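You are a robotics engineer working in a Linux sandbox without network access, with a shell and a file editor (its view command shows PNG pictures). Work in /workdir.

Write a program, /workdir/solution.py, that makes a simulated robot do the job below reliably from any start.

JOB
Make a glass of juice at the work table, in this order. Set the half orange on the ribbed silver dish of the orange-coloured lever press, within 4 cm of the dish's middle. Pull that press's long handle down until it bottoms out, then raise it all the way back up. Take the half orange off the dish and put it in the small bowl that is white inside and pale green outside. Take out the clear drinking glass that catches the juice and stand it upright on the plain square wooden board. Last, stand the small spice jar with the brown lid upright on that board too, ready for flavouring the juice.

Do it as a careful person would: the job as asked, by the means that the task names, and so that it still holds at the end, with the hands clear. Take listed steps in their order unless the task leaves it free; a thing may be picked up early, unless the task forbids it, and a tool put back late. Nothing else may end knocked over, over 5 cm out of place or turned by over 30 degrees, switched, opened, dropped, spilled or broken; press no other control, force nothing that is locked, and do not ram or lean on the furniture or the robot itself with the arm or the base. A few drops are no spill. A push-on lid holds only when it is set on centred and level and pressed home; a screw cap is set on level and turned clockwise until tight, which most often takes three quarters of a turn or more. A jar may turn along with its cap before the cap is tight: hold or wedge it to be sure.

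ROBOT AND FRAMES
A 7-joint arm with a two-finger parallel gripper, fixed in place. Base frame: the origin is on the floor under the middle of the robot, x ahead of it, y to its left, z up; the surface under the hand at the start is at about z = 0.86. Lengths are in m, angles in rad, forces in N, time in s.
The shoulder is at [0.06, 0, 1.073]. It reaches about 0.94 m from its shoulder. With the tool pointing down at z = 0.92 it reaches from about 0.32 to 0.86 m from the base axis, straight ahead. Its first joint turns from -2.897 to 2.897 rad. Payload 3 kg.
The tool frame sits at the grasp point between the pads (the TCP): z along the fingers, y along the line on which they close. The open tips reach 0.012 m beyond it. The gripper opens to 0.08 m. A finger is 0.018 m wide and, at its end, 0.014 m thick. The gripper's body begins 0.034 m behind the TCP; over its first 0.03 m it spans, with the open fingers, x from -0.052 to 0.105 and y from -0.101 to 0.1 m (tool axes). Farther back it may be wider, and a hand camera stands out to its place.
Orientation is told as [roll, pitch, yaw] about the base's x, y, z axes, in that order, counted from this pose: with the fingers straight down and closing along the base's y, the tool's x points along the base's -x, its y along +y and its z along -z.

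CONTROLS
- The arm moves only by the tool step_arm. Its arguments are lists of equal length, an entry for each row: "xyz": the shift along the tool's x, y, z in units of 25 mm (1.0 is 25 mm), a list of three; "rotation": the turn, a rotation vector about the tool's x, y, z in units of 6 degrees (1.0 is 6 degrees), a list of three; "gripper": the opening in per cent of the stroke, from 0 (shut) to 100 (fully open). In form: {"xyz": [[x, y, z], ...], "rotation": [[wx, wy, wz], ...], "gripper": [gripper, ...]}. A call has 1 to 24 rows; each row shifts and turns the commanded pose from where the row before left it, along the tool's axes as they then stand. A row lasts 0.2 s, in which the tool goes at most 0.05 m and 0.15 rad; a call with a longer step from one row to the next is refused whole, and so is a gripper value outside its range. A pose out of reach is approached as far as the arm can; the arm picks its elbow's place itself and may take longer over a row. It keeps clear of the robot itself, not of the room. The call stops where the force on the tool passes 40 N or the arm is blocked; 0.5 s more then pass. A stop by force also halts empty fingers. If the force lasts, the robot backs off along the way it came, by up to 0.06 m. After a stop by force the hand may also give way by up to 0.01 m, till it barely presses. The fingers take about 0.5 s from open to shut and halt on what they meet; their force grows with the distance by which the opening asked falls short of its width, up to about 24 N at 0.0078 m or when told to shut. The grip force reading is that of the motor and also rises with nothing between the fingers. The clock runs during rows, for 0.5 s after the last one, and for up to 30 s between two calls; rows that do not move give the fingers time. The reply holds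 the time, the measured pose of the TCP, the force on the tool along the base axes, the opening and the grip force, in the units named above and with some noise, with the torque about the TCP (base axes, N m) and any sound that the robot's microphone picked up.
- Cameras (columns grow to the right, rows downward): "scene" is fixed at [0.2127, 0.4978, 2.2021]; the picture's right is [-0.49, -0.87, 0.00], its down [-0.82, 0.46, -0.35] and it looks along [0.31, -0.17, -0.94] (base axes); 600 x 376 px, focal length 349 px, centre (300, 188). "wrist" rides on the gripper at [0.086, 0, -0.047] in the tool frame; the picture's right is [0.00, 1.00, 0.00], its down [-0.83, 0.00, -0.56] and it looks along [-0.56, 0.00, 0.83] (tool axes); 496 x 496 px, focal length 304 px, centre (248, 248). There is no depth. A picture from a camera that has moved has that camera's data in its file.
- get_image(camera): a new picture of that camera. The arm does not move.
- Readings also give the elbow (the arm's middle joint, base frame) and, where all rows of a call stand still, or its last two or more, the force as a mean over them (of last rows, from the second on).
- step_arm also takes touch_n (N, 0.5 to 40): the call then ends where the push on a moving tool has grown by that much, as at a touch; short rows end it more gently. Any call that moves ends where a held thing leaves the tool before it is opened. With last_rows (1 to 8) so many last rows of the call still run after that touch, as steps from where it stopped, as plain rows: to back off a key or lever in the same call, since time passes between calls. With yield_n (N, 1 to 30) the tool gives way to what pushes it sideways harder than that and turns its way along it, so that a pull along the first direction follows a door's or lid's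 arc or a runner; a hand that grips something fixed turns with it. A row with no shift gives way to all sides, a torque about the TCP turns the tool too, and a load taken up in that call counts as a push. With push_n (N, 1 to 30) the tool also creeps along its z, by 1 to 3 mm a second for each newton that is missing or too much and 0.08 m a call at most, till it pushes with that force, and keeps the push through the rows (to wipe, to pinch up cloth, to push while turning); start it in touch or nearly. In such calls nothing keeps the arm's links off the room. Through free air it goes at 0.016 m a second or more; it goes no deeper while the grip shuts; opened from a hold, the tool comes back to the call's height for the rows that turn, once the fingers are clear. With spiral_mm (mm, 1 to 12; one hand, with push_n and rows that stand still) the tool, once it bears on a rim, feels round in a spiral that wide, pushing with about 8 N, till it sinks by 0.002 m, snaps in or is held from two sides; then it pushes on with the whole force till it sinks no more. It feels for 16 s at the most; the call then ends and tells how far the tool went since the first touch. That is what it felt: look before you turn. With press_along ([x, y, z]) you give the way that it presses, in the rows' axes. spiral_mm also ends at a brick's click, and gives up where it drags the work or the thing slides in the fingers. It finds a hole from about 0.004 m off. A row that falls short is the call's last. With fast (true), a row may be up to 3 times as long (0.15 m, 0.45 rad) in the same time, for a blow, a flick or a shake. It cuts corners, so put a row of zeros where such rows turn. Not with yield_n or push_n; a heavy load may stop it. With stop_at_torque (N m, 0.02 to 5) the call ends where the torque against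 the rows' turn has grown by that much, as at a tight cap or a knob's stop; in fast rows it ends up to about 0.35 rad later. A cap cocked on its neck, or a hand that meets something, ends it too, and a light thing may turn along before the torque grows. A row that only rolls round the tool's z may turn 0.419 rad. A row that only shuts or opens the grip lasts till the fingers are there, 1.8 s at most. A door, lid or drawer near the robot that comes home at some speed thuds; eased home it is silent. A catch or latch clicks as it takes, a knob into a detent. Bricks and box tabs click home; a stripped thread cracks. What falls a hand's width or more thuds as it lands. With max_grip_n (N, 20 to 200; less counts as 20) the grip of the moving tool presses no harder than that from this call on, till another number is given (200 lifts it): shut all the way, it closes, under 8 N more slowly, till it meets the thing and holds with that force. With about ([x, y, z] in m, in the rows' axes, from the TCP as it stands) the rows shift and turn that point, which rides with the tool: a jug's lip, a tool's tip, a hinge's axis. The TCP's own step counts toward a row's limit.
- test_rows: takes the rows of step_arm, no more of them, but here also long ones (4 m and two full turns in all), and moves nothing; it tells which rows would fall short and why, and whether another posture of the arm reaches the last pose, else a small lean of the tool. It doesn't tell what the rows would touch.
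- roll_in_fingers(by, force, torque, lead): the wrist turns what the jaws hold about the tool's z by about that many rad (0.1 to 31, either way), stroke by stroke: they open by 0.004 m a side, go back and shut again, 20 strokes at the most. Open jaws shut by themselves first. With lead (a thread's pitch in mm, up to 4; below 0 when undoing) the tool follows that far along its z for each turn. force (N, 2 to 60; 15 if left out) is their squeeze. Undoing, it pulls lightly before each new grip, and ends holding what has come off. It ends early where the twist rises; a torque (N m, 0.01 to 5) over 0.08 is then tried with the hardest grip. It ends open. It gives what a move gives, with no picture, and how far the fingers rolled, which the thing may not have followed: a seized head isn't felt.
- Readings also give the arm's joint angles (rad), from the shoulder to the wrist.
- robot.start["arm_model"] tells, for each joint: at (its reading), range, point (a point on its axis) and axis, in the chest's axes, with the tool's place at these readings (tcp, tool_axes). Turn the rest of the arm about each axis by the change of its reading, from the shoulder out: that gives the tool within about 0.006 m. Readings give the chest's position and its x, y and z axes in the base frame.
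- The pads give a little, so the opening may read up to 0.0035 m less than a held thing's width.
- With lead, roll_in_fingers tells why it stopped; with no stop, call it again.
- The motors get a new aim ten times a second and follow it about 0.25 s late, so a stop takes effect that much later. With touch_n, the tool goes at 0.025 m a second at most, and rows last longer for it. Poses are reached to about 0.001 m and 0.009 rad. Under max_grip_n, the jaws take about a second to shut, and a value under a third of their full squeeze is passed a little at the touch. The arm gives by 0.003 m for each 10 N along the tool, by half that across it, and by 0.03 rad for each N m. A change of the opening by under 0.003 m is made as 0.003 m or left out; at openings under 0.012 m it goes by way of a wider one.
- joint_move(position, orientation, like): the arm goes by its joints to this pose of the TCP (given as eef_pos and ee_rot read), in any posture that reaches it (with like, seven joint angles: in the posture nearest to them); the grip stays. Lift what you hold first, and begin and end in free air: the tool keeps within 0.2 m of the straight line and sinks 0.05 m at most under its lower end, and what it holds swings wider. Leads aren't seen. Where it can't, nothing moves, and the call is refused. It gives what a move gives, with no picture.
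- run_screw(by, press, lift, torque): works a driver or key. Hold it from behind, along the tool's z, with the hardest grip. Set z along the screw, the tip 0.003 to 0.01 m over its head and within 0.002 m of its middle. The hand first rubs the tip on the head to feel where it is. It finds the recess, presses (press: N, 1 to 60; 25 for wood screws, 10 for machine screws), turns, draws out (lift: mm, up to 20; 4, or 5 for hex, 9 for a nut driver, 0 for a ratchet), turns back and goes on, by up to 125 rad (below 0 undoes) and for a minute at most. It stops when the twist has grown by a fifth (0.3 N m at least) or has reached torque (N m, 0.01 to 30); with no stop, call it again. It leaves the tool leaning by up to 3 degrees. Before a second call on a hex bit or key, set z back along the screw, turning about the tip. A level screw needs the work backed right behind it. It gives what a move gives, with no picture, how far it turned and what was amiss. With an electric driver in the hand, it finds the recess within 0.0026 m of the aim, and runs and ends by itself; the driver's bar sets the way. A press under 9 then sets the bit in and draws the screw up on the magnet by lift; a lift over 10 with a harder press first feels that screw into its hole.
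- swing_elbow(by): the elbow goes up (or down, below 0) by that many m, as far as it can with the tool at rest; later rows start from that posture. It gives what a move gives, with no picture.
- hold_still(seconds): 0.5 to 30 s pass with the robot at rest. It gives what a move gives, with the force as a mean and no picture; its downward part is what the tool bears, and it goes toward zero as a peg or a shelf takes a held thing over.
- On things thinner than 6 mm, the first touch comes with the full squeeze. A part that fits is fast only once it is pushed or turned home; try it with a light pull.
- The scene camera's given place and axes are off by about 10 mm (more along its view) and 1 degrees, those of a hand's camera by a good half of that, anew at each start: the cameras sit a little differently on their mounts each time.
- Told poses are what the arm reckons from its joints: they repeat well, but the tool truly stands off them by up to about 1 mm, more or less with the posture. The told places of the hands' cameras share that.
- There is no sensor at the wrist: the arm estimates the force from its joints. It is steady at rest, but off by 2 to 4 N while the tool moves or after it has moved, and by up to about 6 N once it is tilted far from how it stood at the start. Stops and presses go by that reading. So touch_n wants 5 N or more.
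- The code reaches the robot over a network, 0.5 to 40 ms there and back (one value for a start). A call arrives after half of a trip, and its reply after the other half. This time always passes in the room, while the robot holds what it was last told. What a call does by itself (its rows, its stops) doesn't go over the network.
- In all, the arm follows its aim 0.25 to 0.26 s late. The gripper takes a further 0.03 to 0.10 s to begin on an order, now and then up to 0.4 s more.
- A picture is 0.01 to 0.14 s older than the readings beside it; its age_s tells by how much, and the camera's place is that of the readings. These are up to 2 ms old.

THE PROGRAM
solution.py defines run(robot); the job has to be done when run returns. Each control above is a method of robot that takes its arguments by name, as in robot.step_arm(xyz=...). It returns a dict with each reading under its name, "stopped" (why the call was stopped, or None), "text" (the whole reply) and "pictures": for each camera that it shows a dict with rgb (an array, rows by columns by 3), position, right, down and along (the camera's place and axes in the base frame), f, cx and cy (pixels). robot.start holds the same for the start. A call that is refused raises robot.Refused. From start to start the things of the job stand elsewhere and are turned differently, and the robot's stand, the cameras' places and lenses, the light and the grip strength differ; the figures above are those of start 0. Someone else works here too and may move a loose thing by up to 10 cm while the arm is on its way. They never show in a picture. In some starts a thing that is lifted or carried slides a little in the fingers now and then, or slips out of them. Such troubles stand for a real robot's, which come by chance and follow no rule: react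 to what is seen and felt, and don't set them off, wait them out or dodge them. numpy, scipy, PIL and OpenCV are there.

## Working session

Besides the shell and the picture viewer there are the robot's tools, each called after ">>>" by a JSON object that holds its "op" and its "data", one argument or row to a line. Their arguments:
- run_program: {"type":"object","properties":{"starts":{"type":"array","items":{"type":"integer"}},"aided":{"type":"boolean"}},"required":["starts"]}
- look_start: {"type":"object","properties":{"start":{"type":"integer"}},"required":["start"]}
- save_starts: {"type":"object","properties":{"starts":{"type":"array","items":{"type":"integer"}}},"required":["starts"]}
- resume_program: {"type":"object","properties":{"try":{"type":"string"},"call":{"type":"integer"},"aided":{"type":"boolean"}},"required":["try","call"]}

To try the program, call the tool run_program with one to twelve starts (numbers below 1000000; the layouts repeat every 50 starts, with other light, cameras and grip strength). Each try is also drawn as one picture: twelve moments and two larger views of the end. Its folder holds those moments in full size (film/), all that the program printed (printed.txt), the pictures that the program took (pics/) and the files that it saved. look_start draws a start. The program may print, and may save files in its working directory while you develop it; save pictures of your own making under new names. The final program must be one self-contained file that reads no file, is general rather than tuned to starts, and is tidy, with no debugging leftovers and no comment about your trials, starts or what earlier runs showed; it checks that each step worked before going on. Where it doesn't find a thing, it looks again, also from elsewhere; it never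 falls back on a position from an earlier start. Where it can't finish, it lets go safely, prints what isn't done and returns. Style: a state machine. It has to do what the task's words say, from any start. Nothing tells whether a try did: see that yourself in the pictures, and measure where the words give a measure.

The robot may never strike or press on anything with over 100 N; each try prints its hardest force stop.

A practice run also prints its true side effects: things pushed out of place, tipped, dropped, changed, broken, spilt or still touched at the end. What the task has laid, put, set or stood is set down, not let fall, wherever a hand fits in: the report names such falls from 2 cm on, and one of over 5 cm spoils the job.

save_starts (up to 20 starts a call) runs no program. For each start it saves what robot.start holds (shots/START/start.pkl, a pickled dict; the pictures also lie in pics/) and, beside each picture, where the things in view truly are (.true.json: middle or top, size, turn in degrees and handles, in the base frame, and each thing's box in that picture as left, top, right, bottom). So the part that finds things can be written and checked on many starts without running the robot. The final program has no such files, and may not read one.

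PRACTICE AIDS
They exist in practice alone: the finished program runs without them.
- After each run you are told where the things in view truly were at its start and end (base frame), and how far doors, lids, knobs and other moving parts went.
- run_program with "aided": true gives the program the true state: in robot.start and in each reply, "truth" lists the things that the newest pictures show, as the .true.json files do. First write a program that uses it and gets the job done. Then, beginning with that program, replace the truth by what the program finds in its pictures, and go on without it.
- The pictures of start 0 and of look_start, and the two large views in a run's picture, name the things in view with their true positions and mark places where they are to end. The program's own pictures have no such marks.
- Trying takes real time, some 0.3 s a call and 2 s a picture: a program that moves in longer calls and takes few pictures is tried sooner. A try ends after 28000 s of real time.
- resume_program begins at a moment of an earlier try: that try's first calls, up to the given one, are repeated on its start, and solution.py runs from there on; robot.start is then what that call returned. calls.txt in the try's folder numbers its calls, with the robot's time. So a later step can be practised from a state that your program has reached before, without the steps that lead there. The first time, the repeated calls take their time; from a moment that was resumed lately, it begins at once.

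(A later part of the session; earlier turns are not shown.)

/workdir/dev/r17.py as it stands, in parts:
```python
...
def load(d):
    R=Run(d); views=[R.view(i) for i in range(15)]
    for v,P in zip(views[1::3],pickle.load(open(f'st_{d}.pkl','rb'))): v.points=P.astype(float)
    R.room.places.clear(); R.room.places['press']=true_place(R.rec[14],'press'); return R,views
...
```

>>> {"op": "run_program", "data": {
  "starts": [158,169,170,171,172,173,175,176,177,179,181,184],
  "aided": true
}}

```text
start 158: the program ran to its end; ended at 271 s after 156 calls; force stops 0; side effects: none; picture: runs/054_start158/film.png
truly, at the start (base frame, m): orange half middle [0.295, 0.185, 0.878], turned 97.0 degrees; citrus press dish top [0.605, 0.28, 1.029], turned -90.0 degrees; citrus press lever middle [0.726, 0.28, 1.212], turned to -0.0 degrees (shut 0.0, open 106.0); muesli bowl middle [0.552, 0.073, 0.89], turned 99.0 degrees; juice glass middle [0.605, 0.28, 0.924], turned 90.0 degrees; fruit board top [0.376, 0.555, 0.871], turned -128.0 degrees; spice jar middle [0.389, 0.024, 0.903], turned 39.0 degrees
truly, at the end (base frame, m): orange half middle [0.55, 0.073, 0.9], turned 149.0 degrees; citrus press dish top [0.605, 0.281, 1.029], turned -90.0 degrees; citrus press lever middle [0.727, 0.28, 1.212], turned to -0.0 degrees (shut 0.0, open 106.0); muesli bowl middle [0.552, 0.073, 0.89], turned 99.0 degrees; juice glass middle [0.396, 0.599, 0.92], turned 161.0 degrees; fruit board top [0.376, 0.555, 0.871], turned -128.0 degrees; spice jar middle [0.35, 0.517, 0.915], turned 66.0 degrees; lid middle [0.35, 0.517, 0.954], turned 66.0 degrees; fruit board middle [0.376, 0.555, 0.866], turned -128.0 degrees; walnut middle [0.578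, 0.496, 0.881], turned 90.0 degrees; walnut middle [0.583, 0.545, 0.88], turned 91.0 degrees; walnut middle [0.578, 0.584, 0.88], turned 90.0 degrees; walnut middle [0.623, 0.54, 0.881], turned 90.0 degrees; walnut middle [0.614, 0.494, 0.877], turned 98.0 degrees; nut tray middle [0.6, 0.54, 0.87], turned 90.0 degrees; walnut middle [0.631, 0.578, 0.878], turned 80.0 degrees
truly, parts that move: citrus press lever turns from 0 (shut) to 106 (open) degrees: -0 at the start, -0 to 96.4 on the way, -0 at the end; oat flaker crank turns from 0 (shut) to 360 (open) degrees: 0 at the start, 0 to 0 on the way, 0 at the end; churn crank turns from 0 (shut) to 360 (open) degrees: -0 at the start, -0 to -0 on the way, -0 at the end; nutcracker lever turns from 0 (shut) to 106 (open) degrees: -0 at the start, -0 to -0 on the way, -0 at the end; churn paddle turns from 0 (shut) to 360 (open) degrees: -0 at the start, -0 to -0 on the way, -0 at the end

start 169: the program ran to its end; ended at 274 s after 156 calls; force stops 0; side effects: none; picture: runs/054_start169/film.png
truly, at the start (base frame, m): orange half middle [0.31, 0.21, 0.878], turned -56.0 degrees; citrus press dish top [0.605, 0.23, 1.029], turned -90.0 degrees; citrus press lever middle [0.726, 0.23, 1.212], turned to -0.0 degrees (shut 0.0, open 106.0); muesli bowl middle [0.579, -0.212, 0.89], turned 105.0 degrees; juice glass middle [0.605, 0.23, 0.924], turned 90.0 degrees; fruit board top [0.327, 0.475, 0.871], turned 174.0 degrees; spice jar middle [0.356, -0.017, 0.903], turned -152.0 degrees
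truly, at the end (base frame, m): orange half middle [0.579, -0.212, 0.9], turned -65.0 degrees; citrus press dish top [0.607, 0.234, 1.029], turned -92.0 degrees; citrus press lever middle [0.729, 0.229, 1.212], turned to -0.0 degrees (shut 0.0, open 106.0); muesli bowl middle [0.579, -0.213, 0.89], turned 105.0 degrees; juice glass middle [0.314, 0.519, 0.92], turned 131.0 degrees; fruit board top [0.327, 0.475, 0.871], turned 175.0 degrees; spice jar middle [0.349, 0.432, 0.915], turned 109.0 degrees; lid middle [0.349, 0.432, 0.954], turned 109.0 degrees; citrus press middle [0.552, 0.236, 0.976], turned -92.0 degrees; walnut middle [0.578, 0.446, 0.881], turned 90.0 degrees; walnut middle [0.614, 0.444, 0.877], turned 98.0 degrees; walnut middle [0.584, 0.494, 0.88], turned 91.0 degrees; walnut middle [0.623, 0.49, 0.881], turned 90.0 degrees; nut tray middle [0.6, 0.49, 0.87], turned 90.0 degrees; walnut middle [0.578, 0.534, 0.88], turned 90.0 degrees; walnut middle [0.631, 0.528, 0.878], turned 80.0 degrees
truly, parts that move: citrus press lever turns from 0 (shut) to 106 (open) degrees: -0 at the start, -0 to 96.4 on the way, -0 at the end; oat flaker crank turns from 0 (shut) to 360 (open) degrees: 0 at the start, 0 to 0 on the way, 0 at the end; churn crank turns from 0 (shut) to 360 (open) degrees: -0 at the start, -0 to -0 on the way, -0 at the end; nutcracker lever turns from 0 (shut) to 106 (open) degrees: -0 at the start, -0 to -0 on the way, -0 at the end

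start 170: the program ran to its end; ended at 268 s after 160 calls; force stops 0; side effects: none; picture: runs/054_start170/film.png
truly, at the start (base frame, m): orange half middle [0.317, 0.091, 0.878], turned -6.0 degrees; citrus press dish top [0.605, 0.18, 1.029], turned -90.0 degrees; citrus press lever middle [0.726, 0.18, 1.212], turned to -0.0 degrees (shut 0.0, open 106.0); muesli bowl middle [0.791, 0.091, 0.89], turned 180.0 degrees; juice glass middle [0.605, 0.18, 0.924], turned 90.0 degrees; fruit board top [0.336, 0.634, 0.871], turned 3.0 degrees; spice jar middle [0.298, -0.106, 0.903], turned -58.0 degrees
truly, at the end (base frame, m): orange half middle [0.794, 0.094, 0.9], turned -146.0 degrees; citrus press dish top [0.606, 0.181, 1.029], turned -91.0 degrees; citrus press lever middle [0.727, 0.18, 1.212], turned to -0.0 degrees (shut 0.0, open 106.0); muesli bowl middle [0.791, 0.091, 0.89], turned 180.0 degrees; juice glass middle [0.364, 0.68, 0.92], turned 146.0 degrees; fruit board top [0.336, 0.634, 0.871], turned 3.0 degrees; spice jar middle [0.344, 0.588, 0.915], turned -157.0 degrees; lid middle [0.344, 0.588, 0.954], turned -157.0 degrees; fruit board middle [0.336, 0.634, 0.866], turned 3.0 degrees; walnut middle [0.578, 0.484, 0.88], turned 90.0 degrees; walnut middle [0.584, 0.444, 0.88], turned 91.0 degrees; waffle plate middle [0.615, 0.63, 0.869], turned 90.0 degrees; walnut middle [0.631, 0.478, 0.878], turned 80.0 degrees; walnut middle [0.623, 0.44, 0.881], turned 90.0 degrees; walnut middle [0.578, 0.396, 0.881], turned 90.0 degrees; nut tray middle [0.6, 0.44, 0.87], turned 90.0 degrees
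truly, parts that move: citrus press lever turns from 0 (shut) to 106 (open) degrees: -0 at the start, -0 to 96.4 on the way, -0 at the end; oat flaker crank turns from 0 (shut) to 360 (open) degrees: 0 at the start, 0 to 0 on the way, 0 at the end; churn crank turns from 0 (shut) to 360 (open) degrees: -0 at the start, -0 to -0 on the way, -0 at the end; nutcracker lever turns from 0 (shut) to 106 (open) degrees: -0 at the start, -0 to -0 on the way, -0 at the end; churn paddle turns from 0 (shut) to 360 (open) degrees: -0 at the start, -0 to -0 on the way, -0 at the end
  tests take_orange 4  row 22, 23 (row 22: the arm would meet the robot's body; short by 0.038 m and 0.0 rad; anoth

start 171: the program ran to its end; ended at 276 s after 158 calls; force stops 0; side effects: orange half was let fall 2 cm into its place; picture: runs/054_start171/film.png
truly, at the start (base frame, m): orange half middle [0.471, 0.153, 0.878], turned -89.0 degrees; citrus press dish top [0.605, 0.28, 1.029], turned -90.0 degrees; citrus press lever middle [0.726, 0.28, 1.212], turned to -0.0 degrees (shut 0.0, open 106.0); muesli bowl middle [0.814, 0.118, 0.89], turned -88.0 degrees; juice glass middle [0.605, 0.28, 0.924], turned 90.0 degrees; fruit board top [0.366, 0.641, 0.871], turned -171.0 degrees; spice jar middle [0.513, -0.052, 0.903], turned -112.0 degrees
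truly, at the end (base frame, m): orange half middle [0.818, 0.119, 0.9], turned -156.0 degrees; citrus press dish top [0.605, 0.28, 1.029], turned -90.0 degrees; citrus press lever middle [0.726, 0.28, 1.212], turned to -0.0 degrees (shut 0.0, open 106.0); muesli bowl middle [0.815, 0.119, 0.89], turned -87.0 degrees; juice glass middle [0.397, 0.692, 0.92], turned 175.0 degrees; fruit board top [0.366, 0.641, 0.871], turned -171.0 degrees; spice jar middle [0.343, 0.603, 0.915], turned -85.0 degrees; lid middle [0.343, 0.603, 0.954], turned -85.0 degrees; fruit board middle [0.366, 0.641, 0.866], turned -171.0 degrees; walnut middle [0.578, 0.496, 0.881], turned 90.0 degrees; citrus press middle [0.55, 0.28, 0.976], turned -90.0 degrees; walnut middle [0.583, 0.545, 0.88], turned 91.0 degrees; walnut middle [0.614, 0.494, 0.877], turned 98.0 degrees; walnut middle [0.578, 0.584, 0.88], turned 90.0 degrees; nut tray middle [0.6, 0.54, 0.87], turned 90.0 degrees; walnut middle [0.623, 0.54, 0.881], turned 90.0 degrees
truly, parts that move: citrus press lever turns from 0 (shut) to 106 (open) degrees: -0 at the start, -0 to 96.5 on the way, -0 at the end; oat flaker crank turns from 0 (shut) to 360 (open) degrees: 0 at the start, 0 to 0 on the way, 0 at the end; churn crank turns from 0 (shut) to 360 (open) degrees: -0 at the start, -0 to -0 on the way, -0 at the end; nutcracker lever turns from 0 (shut) to 106 (open) degrees: -0 at the start, -0 to -0 on the way, -0 at the end; churn paddle turns from 0 (shut) to 360 (open) degrees: -0 at the start, -0 to -0 on the way, -0 at the end

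start 172: the program ran to its end; ended at 283 s after 159 calls; force stops 0; side effects: none; picture: runs/054_start172/film.png
truly, at the start (base frame, m): orange half middle [0.321, 0.249, 0.878], turned -164.0 degrees; citrus press dish top [0.605, 0.28, 1.029], turned -90.0 degrees; citrus press lever middle [0.726, 0.28, 1.212], turned to -0.0 degrees (shut 0.0, open 106.0); muesli bowl middle [0.612, -0.092, 0.89], turned 178.0 degrees; juice glass middle [0.605, 0.28, 0.924], turned 90.0 degrees; fruit board top [0.374, 0.585, 0.871], turned -169.0 degrees; spice jar middle [0.563, 0.063, 0.903], turned -8.0 degrees
truly, at the end (base frame, m): orange half middle [0.611, -0.091, 0.9], turned -136.0 degrees; citrus press dish top [0.605, 0.28, 1.029], turned -90.0 degrees; citrus press lever middle [0.726, 0.28, 1.212], turned to -0.0 degrees (shut 0.0, open 106.0); muesli bowl middle [0.612, -0.091, 0.89], turned 177.0 degrees; juice glass middle [0.393, 0.628, 0.92], turned 162.0 degrees; fruit board top [0.374, 0.585, 0.871], turned -169.0 degrees; spice jar middle [0.37, 0.537, 0.915], turned 121.0 degrees; lid middle [0.37, 0.537, 0.954], turned 121.0 degrees; fruit board middle [0.374, 0.585, 0.866], turned -169.0 degrees; walnut middle [0.584, 0.544, 0.88], turned 91.0 degrees; walnut middle [0.578, 0.584, 0.88], turned 90.0 degrees; walnut middle [0.578, 0.496, 0.881], turned 90.0 degrees; walnut middle [0.623, 0.54, 0.881], turned 90.0 degrees; nut tray middle [0.6, 0.54, 0.87], turned 90.0 degrees; walnut middle [0.614, 0.494, 0.877], turned 98.0 degrees; walnut middle [0.631, 0.578, 0.878], turned 80.0 degrees
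truly, parts that move: citrus press lever turns from 0 (shut) to 106 (open) degrees: -0 at the start, -0 to 96.3 on the way, -0 at the end; oat flaker crank turns from 0 (shut) to 360 (open) degrees: 0 at the start, 0 to 0 on the way, 0 at the end; churn crank turns from 0 (shut) to 360 (open) degrees: -0 at the start, -0 to -0 on the way, -0 at the end; nutcracker lever turns from 0 (shut) to 106 (open) degrees: -0 at the start, -0 to -0 on the way, -0 at the end; churn paddle turns from 0 (shut) to 360 (open) degrees: -0 at the start, -0 to -0 on the way, -0 at the end
   30 take_jar plan (-75, 72) 4.5 13.9

start 173: the program ran to its end; ended at 279 s after 157 calls; force stops 0; side effects: none; picture: runs/054_start173/film.png
truly, at the start (base frame, m): orange half middle [0.311, 0.14, 0.878], turned -110.0 degrees; citrus press dish top [0.605, 0.33, 1.029], turned -90.0 degrees; citrus press lever middle [0.726, 0.33, 1.212], turned to -0.0 degrees (shut 0.0, open 106.0); muesli bowl middle [0.681, 0.11, 0.89], turned 76.0 degrees; juice glass middle [0.605, 0.33, 0.924], turned 90.0 degrees; fruit board top [0.366, 0.753, 0.871], turned 27.0 degrees; spice jar middle [0.38, -0.122, 0.903], turned 163.0 degrees
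truly, at the end (base frame, m): orange half middle [0.68, 0.11, 0.9], turned -48.0 degrees; citrus press dish top [0.605, 0.331, 1.029], turned -90.0 degrees; citrus press lever middle [0.727, 0.33, 1.212], turned to -0.0 degrees (shut 0.0, open 106.0); muesli bowl middle [0.681, 0.11, 0.89], turned 76.0 degrees; juice glass middle [0.378, 0.796, 0.92], turned 168.0 degrees; fruit board top [0.366, 0.753, 0.871], turned 27.0 degrees; spice jar middle [0.338, 0.708, 0.915], turned 87.0 degrees; lid middle [0.338, 0.708, 0.954], turned 87.0 degrees; fruit board middle [0.366, 0.753, 0.866], turned 27.0 degrees
truly, parts that move: citrus press lever turns from 0 (shut) to 106 (open) degrees: -0 at the start, -0 to 96.4 on the way, -0 at the end; oat flaker crank turns from 0 (shut) to 360 (open) degrees: 0 at the start, 0 to 0 on the way, 0 at the end; churn crank turns from 0 (shut) to 360 (open) degrees: -0 at the start, -0 to -0 on the way, -0 at the end; nutcracker lever turns from 0 (shut) to 106 (open) degrees: -0 at the start, -0 to -0 on the way, -0 at the end; churn paddle turns from 0 (shut) to 360 (open) degrees: -0 at the start, -0 to -0 on the way, -0 at the end

start 175: the program ran to its end; ended at 284 s after 181 calls; force stops 0; side effects: none; picture: runs/054_start175/film.png
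truly, at the start (base frame, m): orange half middle [0.384, 0.111, 0.878], turned 111.0 degrees; citrus press dish top [0.605, 0.28, 1.029], turned -90.0 degrees; citrus press lever middle [0.726, 0.28, 1.212], turned to -0.0 degrees (shut 0.0, open 106.0); muesli bowl middle [0.558, 0.0, 0.89], turned 169.0 degrees; juice glass middle [0.605, 0.28, 0.924], turned 90.0 degrees; fruit board top [0.374, 0.64, 0.871], turned -124.0 degrees; spice jar middle [0.324, -0.127, 0.903], turned -13.0 degrees
truly, at the end (base frame, m): orange half middle [0.558, 0.0, 0.9], turned 38.0 degrees; citrus press lever middle [0.726, 0.28, 1.212], turned to -0.0 degrees (shut 0.0, open 106.0); muesli bowl middle [0.558, 0.0, 0.89], turned 169.0 degrees; juice glass middle [0.386, 0.674, 0.92], turned 164.0 degrees; fruit board top [0.374, 0.64, 0.871], turned -124.0 degrees; spice jar middle [0.365, 0.585, 0.915], turned -105.0 degrees; lid middle [0.365, 0.585, 0.954], turned -105.0 degrees; walnut middle [0.578, 0.496, 0.881], turned 90.0 degrees; walnut middle [0.583, 0.545, 0.88], turned 91.0 degrees; walnut middle [0.614, 0.494, 0.877], turned 98.0 degrees; walnut middle [0.623, 0.54, 0.881], turned 90.0 degrees; walnut middle [0.578, 0.584, 0.88], turned 90.0 degrees; nut tray middle [0.6, 0.54, 0.87], turned 90.0 degrees; walnut middle [0.631, 0.578, 0.878], turned 80.0 degrees; citrus press middle [0.55, 0.28, 0.976], turned -90.0 degrees; fruit board middle [0.374, 0.64, 0.866], turned -124.0 degrees
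truly, parts that move: citrus press lever turns from 0 (shut) to 106 (open) degrees: -0 at the start, -0 to 96.4 on the way, -0 at the end; oat flaker crank turns from 0 (shut) to 360 (open) degrees: 0 at the start, 0 to 0 on the way, 0 at the end; churn crank turns from 0 (shut) to 360 (open) degrees: -0 at the start, -0 to -0 on the way, -0 at the end; nutcracker lever turns from 0 (shut) to 106 (open) degrees: -0 at the start, -0 to -0 on the way, -0 at the end; churn paddle turns from 0 (shut) to 360 (open) degrees: -0 at the start, -0 to -0 on the way, -0 at the end
  stop take_orange 55.0 [0.371 0.078 1.019] [-1.7  0.1  2.3] 0.08 a pose is out of reach
take_orange: a pose is out of reach
  tests take_orange 22  row 17, 18, 19, 20, 21, 22, 23 (row 17: the arm would meet the robot's body; short by 0.039 
   29 stand_glass see board 1.49 11

start 176: the program ran to its end; ended at 277 s after 159 calls; force stops 0; side effects: none; picture: runs/054_start176/film.png
truly, at the start (base frame, m): orange half middle [0.475, 0.159, 0.878], turned -19.0 degrees; citrus press dish top [0.605, 0.33, 1.029], turned -90.0 degrees; citrus press lever middle [0.726, 0.33, 1.212], turned to -0.0 degrees (shut 0.0, open 106.0); muesli bowl middle [0.675, 0.092, 0.89], turned -128.0 degrees; juice glass middle [0.605, 0.33, 0.924], turned 90.0 degrees; fruit board top [0.365, 0.67, 0.871], turned -2.0 degrees; spice jar middle [0.463, 0.04, 0.903], turned 109.0 degrees
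truly, at the end (base frame, m): orange half middle [0.675, 0.092, 0.9], turned 31.0 degrees; citrus press dish top [0.607, 0.333, 1.029], turned -92.0 degrees; citrus press lever middle [0.728, 0.33, 1.212], turned to -0.0 degrees (shut 0.0, open 106.0); muesli bowl middle [0.675, 0.092, 0.89], turned -128.0 degrees; juice glass middle [0.39, 0.711, 0.92], turned 166.0 degrees; fruit board top [0.365, 0.67, 0.871], turned -2.0 degrees; spice jar middle [0.372, 0.621, 0.915], turned 152.0 degrees; lid middle [0.372, 0.621, 0.954], turned 152.0 degrees; fruit board middle [0.365, 0.67, 0.866], turned -2.0 degrees; walnut middle [0.583, 0.595, 0.88], turned 91.0 degrees; walnut middle [0.578, 0.634, 0.88], turned 90.0 degrees; walnut middle [0.578, 0.546, 0.881], turned 90.0 degrees; nut tray middle [0.6, 0.59, 0.87], turned 90.0 degrees; walnut middle [0.623, 0.59, 0.881], turned 90.0 degrees; walnut middle [0.614, 0.544, 0.877], turned 98.0 degrees; walnut middle [0.631, 0.628, 0.878], turned 80.0 degrees
truly, parts that move: citrus press lever turns from 0 (shut) to 106 (open) degrees: -0 at the start, -0 to 96.6 on the way, -0 at the end; oat flaker crank turns from 0 (shut) to 360 (open) degrees: 0 at the start, 0 to 0 on the way, 0 at the end; churn crank turns from 0 (shut) to 360 (open) degrees: -0 at the start, -0 to -0 on the way, -0 at the end; nutcracker lever turns from 0 (shut) to 106 (open) degrees: -0 at the start, -0 to -0 on the way, -0 at the end; churn paddle turns from 0 (shut) to 360 (open) degrees: -0 at the start, -0 to -0 on the way, -0 at the end
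   29 stand_glass see board 1.71 9

start 177: the program ran to its end; ended at 284 s after 163 calls; force stops 0; side effects: orange half was dropped, not set down; orange half was let fall 10 cm into its place; picture: runs/054_start177/film.png
truly, at the start (base frame, m): orange half middle [0.429, 0.12, 0.878], turned 161.0 degrees; citrus press dish top [0.655, 0.28, 1.029], turned -90.0 degrees; citrus press lever middle [0.776, 0.28, 1.212], turned to -0.0 degrees (shut 0.0, open 106.0); muesli bowl middle [0.74, 0.089, 0.89], turned -95.0 degrees; juice glass middle [0.655, 0.28, 0.924], turned 90.0 degrees; fruit board top [0.44, 0.644, 0.871], turned -104.0 degrees; spice jar middle [0.419, -0.013, 0.903], turned 111.0 degrees
truly, at the end (base frame, m): orange half middle [0.734, 0.09, 0.885], turned 59.0 degrees; citrus press dish top [0.656, 0.281, 1.029], turned -91.0 degrees; citrus press lever middle [0.777, 0.28, 1.212], turned to -0.0 degrees (shut 0.0, open 106.0); muesli bowl middle [0.739, 0.09, 0.89], turned -97.0 degrees; juice glass middle [0.46, 0.678, 0.92], turned 130.0 degrees; fruit board top [0.44, 0.644, 0.871], turned -104.0 degrees; spice jar middle [0.411, 0.594, 0.915], turned -157.0 degrees; lid middle [0.411, 0.594, 0.954], turned -157.0 degrees; fruit board middle [0.44, 0.644, 0.866], turned -104.0 degrees; walnut middle [0.628, 0.584, 0.88], turned 90.0 degrees; walnut middle [0.634, 0.544, 0.88], turned 91.0 degrees; walnut middle [0.628, 0.496, 0.881], turned 90.0 degrees; nut tray middle [0.65, 0.54, 0.87], turned 90.0 degrees; walnut middle [0.673, 0.54, 0.881], turned 90.0 degrees; walnut middle [0.664, 0.494, 0.877], turned 98.0 degrees; walnut middle [0.681, 0.578, 0.878], turned 80.0 degrees
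truly, parts that move: citrus press lever turns from 0 (shut) to 106 (open) degrees: -0 at the start, -0 to 96.5 on the way, -0 at the end; oat flaker crank turns from 0 (shut) to 360 (open) degrees: 0 at the start, 0 to 0 on the way, 0 at the end; churn crank turns from 0 (shut) to 360 (open) degrees: -0 at the start, -0 to -0 on the way, -0 at the end; nutcracker lever turns from 0 (shut) to 106 (open) degrees: -0 at the start, -0 to -0 on the way, -0 at the end; churn paddle turns from 0 (shut) to 360 (open) degrees: -0 at the start, -0 to -0 on the way, -0 at the end
  stop fill_bowl 166.3 [0.719 0.083 0.993] [-0.3 -0.9  0.6] 0.0376 stopped in row 5: the held thing left the tool; th
fill_bowl: the orange has left the fingers
   25 search find orange 1.8 2 fallen
   30 stand_glass see board 1.67 10
   37 final_check see board 1.5 10

start 179: the program ran to its end; ended at 287 s after 157 calls; force stops 0; side effects: orange half was let fall 2 cm into its place; picture: runs/054_start179/film.png
truly, at the start (base frame, m): orange half middle [0.357, 0.234, 0.878], turned -27.0 degrees; citrus press dish top [0.655, 0.23, 1.029], turned -90.0 degrees; citrus press lever middle [0.776, 0.23, 1.212], turned to -0.0 degrees (shut 0.0, open 106.0); muesli bowl middle [0.835, 0.063, 0.89], turned 7.0 degrees; juice glass middle [0.655, 0.23, 0.924], turned 90.0 degrees; fruit board top [0.459, 0.693, 0.871], turned 2.0 degrees; spice jar middle [0.578, -0.148, 0.903], turned 21.0 degrees
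truly, at the end (base frame, m): orange half middle [0.839, 0.062, 0.9], turned 2.0 degrees; citrus press dish top [0.656, 0.231, 1.029], turned -91.0 degrees; citrus press lever middle [0.777, 0.23, 1.212], turned to -0.0 degrees (shut 0.0, open 106.0); muesli bowl middle [0.835, 0.063, 0.89], turned 7.0 degrees; juice glass middle [0.474, 0.736, 0.92], turned 171.0 degrees; fruit board top [0.459, 0.693, 0.871], turned 2.0 degrees; spice jar middle [0.454, 0.644, 0.915], turned 91.0 degrees; lid middle [0.454, 0.644, 0.954], turned 91.0 degrees; fruit board middle [0.459, 0.693, 0.866], turned 2.0 degrees
truly, parts that move: citrus press lever turns from 0 (shut) to 106 (open) degrees: -0 at the start, -0 to 96.5 on the way, -0 at the end; churn crank turns from 0 (shut) to 360 (open) degrees: -0 at the start, -0 to -0 on the way, -0 at the end; oat flaker crank turns from 0 (shut) to 360 (open) degrees: 0 at the start, 0 to 0 on the way, 0 at the end; nutcracker lever turns from 0 (shut) to 106 (open) degrees: -0 at the start, -0 to -0 on the way, -0 at the end; churn paddle turns from 0 (shut) to 360 (open) degrees: -0 at the start, -0 to -0 on the way, -0 at the end
   28 stand_glass see board 1.45 10

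start 181: the program ran to its end; ended at 286 s after 159 calls; force stops 0; side effects: none; picture: runs/054_start181/film.png
truly, at the start (base frame, m): orange half middle [0.315, 0.095, 0.878], turned 27.0 degrees; citrus press dish top [0.605, 0.28, 1.029], turned -90.0 degrees; citrus press lever middle [0.726, 0.28, 1.212], turned to -0.0 degrees (shut 0.0, open 106.0); muesli bowl middle [0.656, 0.086, 0.89], turned 169.0 degrees; juice glass middle [0.605, 0.28, 0.924], turned 90.0 degrees; fruit board top [0.405, 0.469, 0.871], turned -84.0 degrees; spice jar middle [0.523, -0.083, 0.903], turned 99.0 degrees
truly, at the end (base frame, m): orange half middle [0.655, 0.086, 0.9], turned 179.0 degrees; citrus press dish top [0.605, 0.28, 1.029], turned -90.0 degrees; citrus press lever middle [0.726, 0.28, 1.212], turned to -0.0 degrees (shut 0.0, open 106.0); muesli bowl middle [0.656, 0.087, 0.89], turned 169.0 degrees; juice glass middle [0.427, 0.509, 0.92], turned 95.0 degrees; fruit board top [0.405, 0.469, 0.871], turned -84.0 degrees; spice jar middle [0.375, 0.43, 0.915], turned 133.0 degrees; lid middle [0.375, 0.43, 0.954], turned 133.0 degrees; fruit board middle [0.405, 0.469, 0.866], turned -84.0 degrees; citrus press middle [0.55, 0.28, 0.976], turned -90.0 degrees; walnut middle [0.578, 0.496, 0.881], turned 90.0 degrees; walnut middle [0.584, 0.544, 0.88], turned 91.0 degrees; walnut middle [0.614, 0.494, 0.877], turned 98.0 degrees; walnut middle [0.623, 0.54, 0.881], turned 90.0 degrees; walnut middle [0.578, 0.584, 0.88], turned 90.0 degrees; nut tray middle [0.6, 0.54, 0.87], turned 90.0 degrees
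truly, parts that move: citrus press lever turns from 0 (shut) to 106 (open) degrees: -0 at the start, -0 to 96.4 on the way, -0 at the end; oat flaker crank turns from 0 (shut) to 360 (open) degrees: 0 at the start, 0 to 0 on the way, 0 at the end; churn crank turns from 0 (shut) to 360 (open) degrees: -0 at the start, -0 to -0 on the way, -0 at the end; nutcracker lever turns from 0 (shut) to 106 (open) degrees: -0 at the start, -0 to -0 on the way, -0 at the end; churn paddle turns from 0 (shut) to 360 (open) degrees: -0 at the start, -0 to -0 on the way, -0 at the end

start 184: the program ran to its end; ended at 278 s after 157 calls; force stops 0; side effects: none; picture: runs/054_start184/film.png
truly, at the start (base frame, m): orange half middle [0.437, 0.151, 0.878], turned 11.0 degrees; citrus press dish top [0.605, 0.33, 1.029], turned -90.0 degrees; citrus press lever middle [0.726, 0.33, 1.212], turned to -0.0 degrees (shut 0.0, open 106.0); muesli bowl middle [0.66, 0.131, 0.89], turned -163.0 degrees; juice glass middle [0.605, 0.33, 0.924], turned 90.0 degrees; fruit board top [0.345, 0.704, 0.871], turned 86.0 degrees; spice jar middle [0.341, 0.261, 0.903], turned -9.0 degrees
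truly, at the end (base frame, m): orange half middle [0.659, 0.13, 0.9], turned -82.0 degrees; citrus press dish top [0.608, 0.334, 1.029], turned -92.0 degrees; citrus press lever middle [0.729, 0.329, 1.212], turned to -0.0 degrees (shut 0.0, open 106.0); muesli bowl middle [0.66, 0.13, 0.89], turned -163.0 degrees; juice glass middle [0.36, 0.753, 0.92], turned 148.0 degrees; fruit board top [0.345, 0.704, 0.871], turned 86.0 degrees; spice jar middle [0.365, 0.666, 0.915], turned 119.0 degrees; lid middle [0.365, 0.666, 0.954], turned 119.0 degrees; fruit board middle [0.345, 0.704, 0.866], turned 86.0 degrees; walnut middle [0.578, 0.634, 0.88], turned 90.0 degrees; walnut middle [0.584, 0.594, 0.88], turned 91.0 degrees; walnut middle [0.578, 0.546, 0.881], turned 90.0 degrees; nut tray middle [0.6, 0.59, 0.87], turned 90.0 degrees; walnut middle [0.623, 0.59, 0.881], turned 90.0 degrees
truly, parts that move: citrus press lever turns from 0 (shut) to 106 (open) degrees: -0 at the start, -0 to 96.5 on the way, -0 at the end; oat flaker crank turns from 0 (shut) to 360 (open) degrees: 0 at the start, 0 to 0 on the way, 0 at the end; churn crank turns from 0 (shut) to 360 (open) degrees: -0 at the start, -0 to -0 on the way, -0 at the end; nutcracker lever turns from 0 (shut) to 106 (open) degrees: -0 at the start, -0 to -0 on the way, -0 at the end; churn paddle turns from 0 (shut) to 360 (open) degrees: -0 at the start, -0 to -0 on the way, -0 at the end
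```

```bash
cd /workdir/dev && cat > r47.py <<'EOF'
import pickle,glob,numpy as np,sys
np.set_printoptions(precision=1,suppress=True,linewidth=220)
n=0;tot=0
for f in sorted(sum([glob.glob(f'/workdir/runs/{p}*/log.pkl') for p in sys.argv[1:]],[])):
    L=pickle.load(open(f,'rb'))[0]; i=0
    while i<len(L):
        l=L[i]
        if l[1]=='take_orange' and l[5]>5 and 0.058<l[4]<0.078:
            j=i
            while j<len(L) and L[j][5]>5 and L[j][4]>0.055: j+=1
            seg=L[i:j+1]; lost=j<len(L) and L[j][4]<0.055; w=np.array([s[4] for s in seg])*1000; tot+=1
            if lost or w[:-1].max()-w[:-1].min()>0.9 and w[0]-w[:-1].min()>0.9:
                dz=[(s[8]['orange half'][0][2]-s[2][2])*1000 for s in seg]
                print(f.split('/')[3][:3]+'_'+f.split('/')[3][9:],'LOST' if lost else 'slid','peel' if l[2][2]>1 else 'tab ',' '.join('%.1f:%.1f'%(s[0]-l[0],x) for s,x in list(zip(seg,w))[:8]),'z %.3f'%seg[-1][2][2] if lost else '')
            i=j
        i+=1
print(tot)
EOF
python r47.py 034 035 037 038 039 04 05
```

```text
034_0 slid tab  0.0:68.3 1.9:68.3 7.4:66.6 9.1:66.6 11.4:66.6 12.3:66.6 16.7:66.6 17.8:79.7 
034_0 slid peel 0.0:66.6 2.5:66.5 8.5:66.5 10.3:66.5 13.0:66.5 15.0:66.5 20.7:66.5 21.5:66.5 
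034_24 slid peel 0.0:67.2 2.6:67.2 9.6:65.7 12.3:65.7 15.1:65.7 17.5:65.7 18.7:69.3 
034_9 slid tab  0.0:68.0 2.4:66.4 7.9:66.1 9.6:66.1 12.1:65.1 13.0:65.1 16.0:65.1 17.1:80.0 
035_20 slid tab  0.0:68.0 0.7:68.0 1.7:68.0 7.5:64.7 8.3:64.7 9.7:63.6 11.1:63.6 12.3:80.1 
035_20 slid peel 0.0:66.9 2.6:64.7 8.7:63.3 9.9:63.3 12.7:63.3 14.8:63.3 19.1:63.3 19.9:63.3 
035_37 LOST peel 0.0:67.5 1.4:43.2 z 1.082
035_37 slid peel 0.0:67.5 2.5:67.5 7.4:65.4 10.2:65.4 12.4:65.4 13.5:69.0 
035_9 LOST peel 0.0:67.0 2.3:33.8 z 1.090
038_57 slid tab  0.0:68.4 1.9:68.4 6.9:66.3 9.2:65.5 10.3:65.5 13.7:65.5 14.8:80.1 
038_62 slid peel 0.0:67.1 2.5:65.7 7.2:65.5 10.0:65.5 12.4:65.5 13.5:69.1 
038_66 slid tab  0.0:67.9 1.9:67.9 7.1:66.6 9.4:66.6 10.6:66.6 14.4:66.6 15.5:79.6 
038_66 slid peel 0.0:66.8 2.5:66.8 8.2:66.8 11.0:65.0 13.3:65.0 14.5:69.0 
038_68 LOST tab  0.0:67.8 1.8:44.5 z 0.956
038_68 slid peel 0.0:66.6 2.5:64.6 9.1:64.6 10.0:64.6 12.8:64.6 15.2:64.6 16.3:68.5 
038_69 slid tab  0.0:68.3 1.9:66.0 7.0:66.0 9.3:66.0 10.6:66.0 14.4:66.0 15.3:80.0 
039_52 slid tab  0.0:67.6 1.9:67.6 7.0:67.6 9.9:65.7 11.0:65.7 14.8:65.7 15.9:79.7 
039_67 slid tab  0.0:68.3 2.0:68.2 5.6:65.9 8.0:64.6 9.1:64.6 11.9:64.6 13.1:79.7 
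039_67 LOST peel 0.0:66.6 1.7:35.4 z 1.087
039_71 LOST peel 0.0:66.3 1.8:44.0 z 1.087
039_71 slid peel 0.0:66.3 2.5:66.3 8.7:65.4 11.5:64.2 13.5:64.2 18.4:64.2 19.4:64.2 20.5:64.2 
039_75 slid tab  0.0:68.0 2.0:68.0 7.5:67.0 9.8:67.0 11.2:67.0 15.5:67.0 16.4:80.0 
039_75 LOST peel 0.0:66.2 2.0:45.4 z 1.092
039_77 slid tab  0.0:68.1 1.9:68.0 5.6:64.2 8.1:64.2 9.2:64.2 11.7:64.1 12.8:80.0 
039_79 LOST peel 0.0:66.0 1.2:0.0 z 1.083
039_79 slid peel 0.0:66.5 2.6:66.5 8.5:66.5 11.3:66.5 13.7:65.5 14.6:68.3 
039_81 LOST tab  0.0:67.3 2.0:67.3 4.3:0.0 z 1.013
039_81 slid tab  0.0:68.0 1.9:66.7 6.5:66.7 8.9:66.7 10.0:66.7 14.1:66.7 15.2:79.6 
040_52 slid peel 0.0:67.3 2.5:67.3 9.0:66.3 9.8:66.3 12.6:66.3 15.0:66.3 16.1:69.4 
040_75 slid tab  0.0:68.4 1.9:68.4 7.0:66.2 9.5:66.2 10.6:66.2 14.6:66.2 15.7:80.0 
040_75 LOST peel 0.0:67.2 2.2:43.6 z 1.091
040_79 slid tab  0.0:67.9 1.9:67.9 5.6:67.9 7.8:65.5 9.0:65.5 12.6:65.5 13.7:79.6 
040_79 slid peel 0.0:67.2 2.5:66.2 8.9:66.2 11.7:66.2 14.1:66.2 15.0:68.8 
041_30 slid peel 0.0:68.0 2.5:67.0 7.4:67.0 10.2:67.0 12.1:65.5 16.5:65.5 17.2:65.5 18.4:65.5 
041_67 LOST tab  0.0:68.6 1.3:46.6 z 0.930
041_67 slid tab  0.0:68.5 1.9:68.5 5.8:67.5 8.3:67.5 9.6:67.5 14.0:67.5 15.1:79.5 
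041_67 LOST peel 0.0:67.7 2.2:44.5 z 1.091
041_80 LOST peel 0.0:67.8 2.5:66.4 8.0:66.4 10.8:64.2 12.7:64.2 15.9:41.1 z 1.167
041_93 slid tab  0.0:67.8 1.9:67.8 5.8:66.3 8.6:65.2 9.7:65.2 13.1:65.2 14.2:80.0 
041_93 LOST peel 0.0:67.4 2.1:49.6 z 1.091
042_30 slid peel 0.0:67.7 2.5:67.7 7.4:64.8 10.2:64.8 12.5:64.8 13.8:69.1 
052_157 slid tab  0.0:68.6 2.0:68.3 7.0:67.5 9.3:67.5 10.5:67.5 14.6:67.5 15.7:80.1 
052_157 LOST peel 0.0:67.5 2.5:67.5 7.2:44.2 z 1.063
052_157 slid tab  0.0:68.0 1.9:68.0 6.5:66.9 9.4:66.9 11.8:66.9 13.0:69.2 
052_158 LOST peel 0.0:67.6 2.1:45.6 z 1.091
052_161 LOST tab  0.0:67.9 1.9:67.9 3.8:0.0 z 1.001
052_161 LOST tab  0.0:64.8 1.5:0.0 z 0.956
052_161 slid tab  0.0:68.2 2.2:68.2 7.4:67.3 9.8:67.3 10.9:67.3 15.1:67.3 16.6:80.0 
052_165 slid peel 0.0:67.7 2.5:67.7 9.1:66.0 10.2:66.0 13.0:66.0 15.3:66.0 16.4:69.0 
052_166 slid tab  0.0:67.9 1.9:67.9 7.3:67.9 9.6:64.6 10.7:64.6 13.9:64.4 14.9:80.0 
054_169 slid peel 0.0:68.0 2.5:67.8 8.7:66.5 11.5:66.5 13.8:66.5 15.0:69.3 
054_170 slid tab  0.0:67.5 1.9:67.5 7.4:66.9 9.0:65.4 11.3:65.4 12.4:65.4 16.3:65.4 17.4:80.1 
054_170 slid peel 0.0:66.9 2.5:66.9 7.7:66.9 10.5:66.9 12.8:65.4 13.7:69.3 
054_176 slid peel 0.0:67.8 2.5:66.4 7.4:66.4 10.2:66.4 12.5:66.4 13.6:69.3 
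054_177 LOST peel 0.0:68.2 2.5:66.4 7.9:65.0 9.4:37.6 z 0.993
197
```

```bash
cd /workdir && cat dev/mk.sh && wc -l src/* && ls dev | head -100
```

```text
#!/bin/bash
# mk.sh dev|final [extra development file]
cd /workdir
cat src/p[1-9]*.py > solution.py
if [ "$1" = dev ]; then cat dev/hook.py >> solution.py; fi
if [ -n "$2" ]; then cat dev/$2 >> solution.py; fi
python -c "import solution"
  158 src/p1_geometry.py
  180 src/p2_arm.py
  174 src/p3_views.py
  218 src/p3b_shapes.py
  131 src/p4_eyes.py
  206 src/p5_plan.py
  186 src/p6_hands.py
  414 src/p7_job.py
 1667 total
B.pkl
B2.pkl
B3.pkl
C.pkl
T50.pkl
b.pkl
c1.py
cal.py
creep.py
e1.py
e2.py
e3.py
e4.py
e5.py
e6.py
e7.py
e8.py
ed.py
f1.py
f2.py
fault_full.py
fault_sample.py
final_043.py
gl.py
hook.py
k1.py
k2.py
l1.py
l2.py
l3.py
l4.py
l5.py
ld.py
lg.py
lib0.py
lint.py
mk.sh
mont.py
o1.txt
p1.py
p3b_v1.txt
p6_old.txt
pk.py
pl.sh
pressed.py
r1.py
r10.py
r11.py
r12.py
r13.py
r14.py
r15.py
r16.py
r17.py
r18.py
r19.py
r2.py
r20.py
r21.py
r22.py
r23.py
r24.py
r25.py
r26.py
r27.py
r28.py
r29.py
r3.py
r30.py
r31.py
r32.py
r33.py
r34.py
r35.py
r36.py
r37.py
r38.py
r39.py
r4.py
r40.py
r41.py
r42.py
r43.py
r44.py
r45.py
r46.py
r47.py
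r5.py
r6.py
r7.py
r8.py
r9.py
rect.py
rp.py
rv.py
s1.py
s10.py
s11.py
s2.py
s3.py
```

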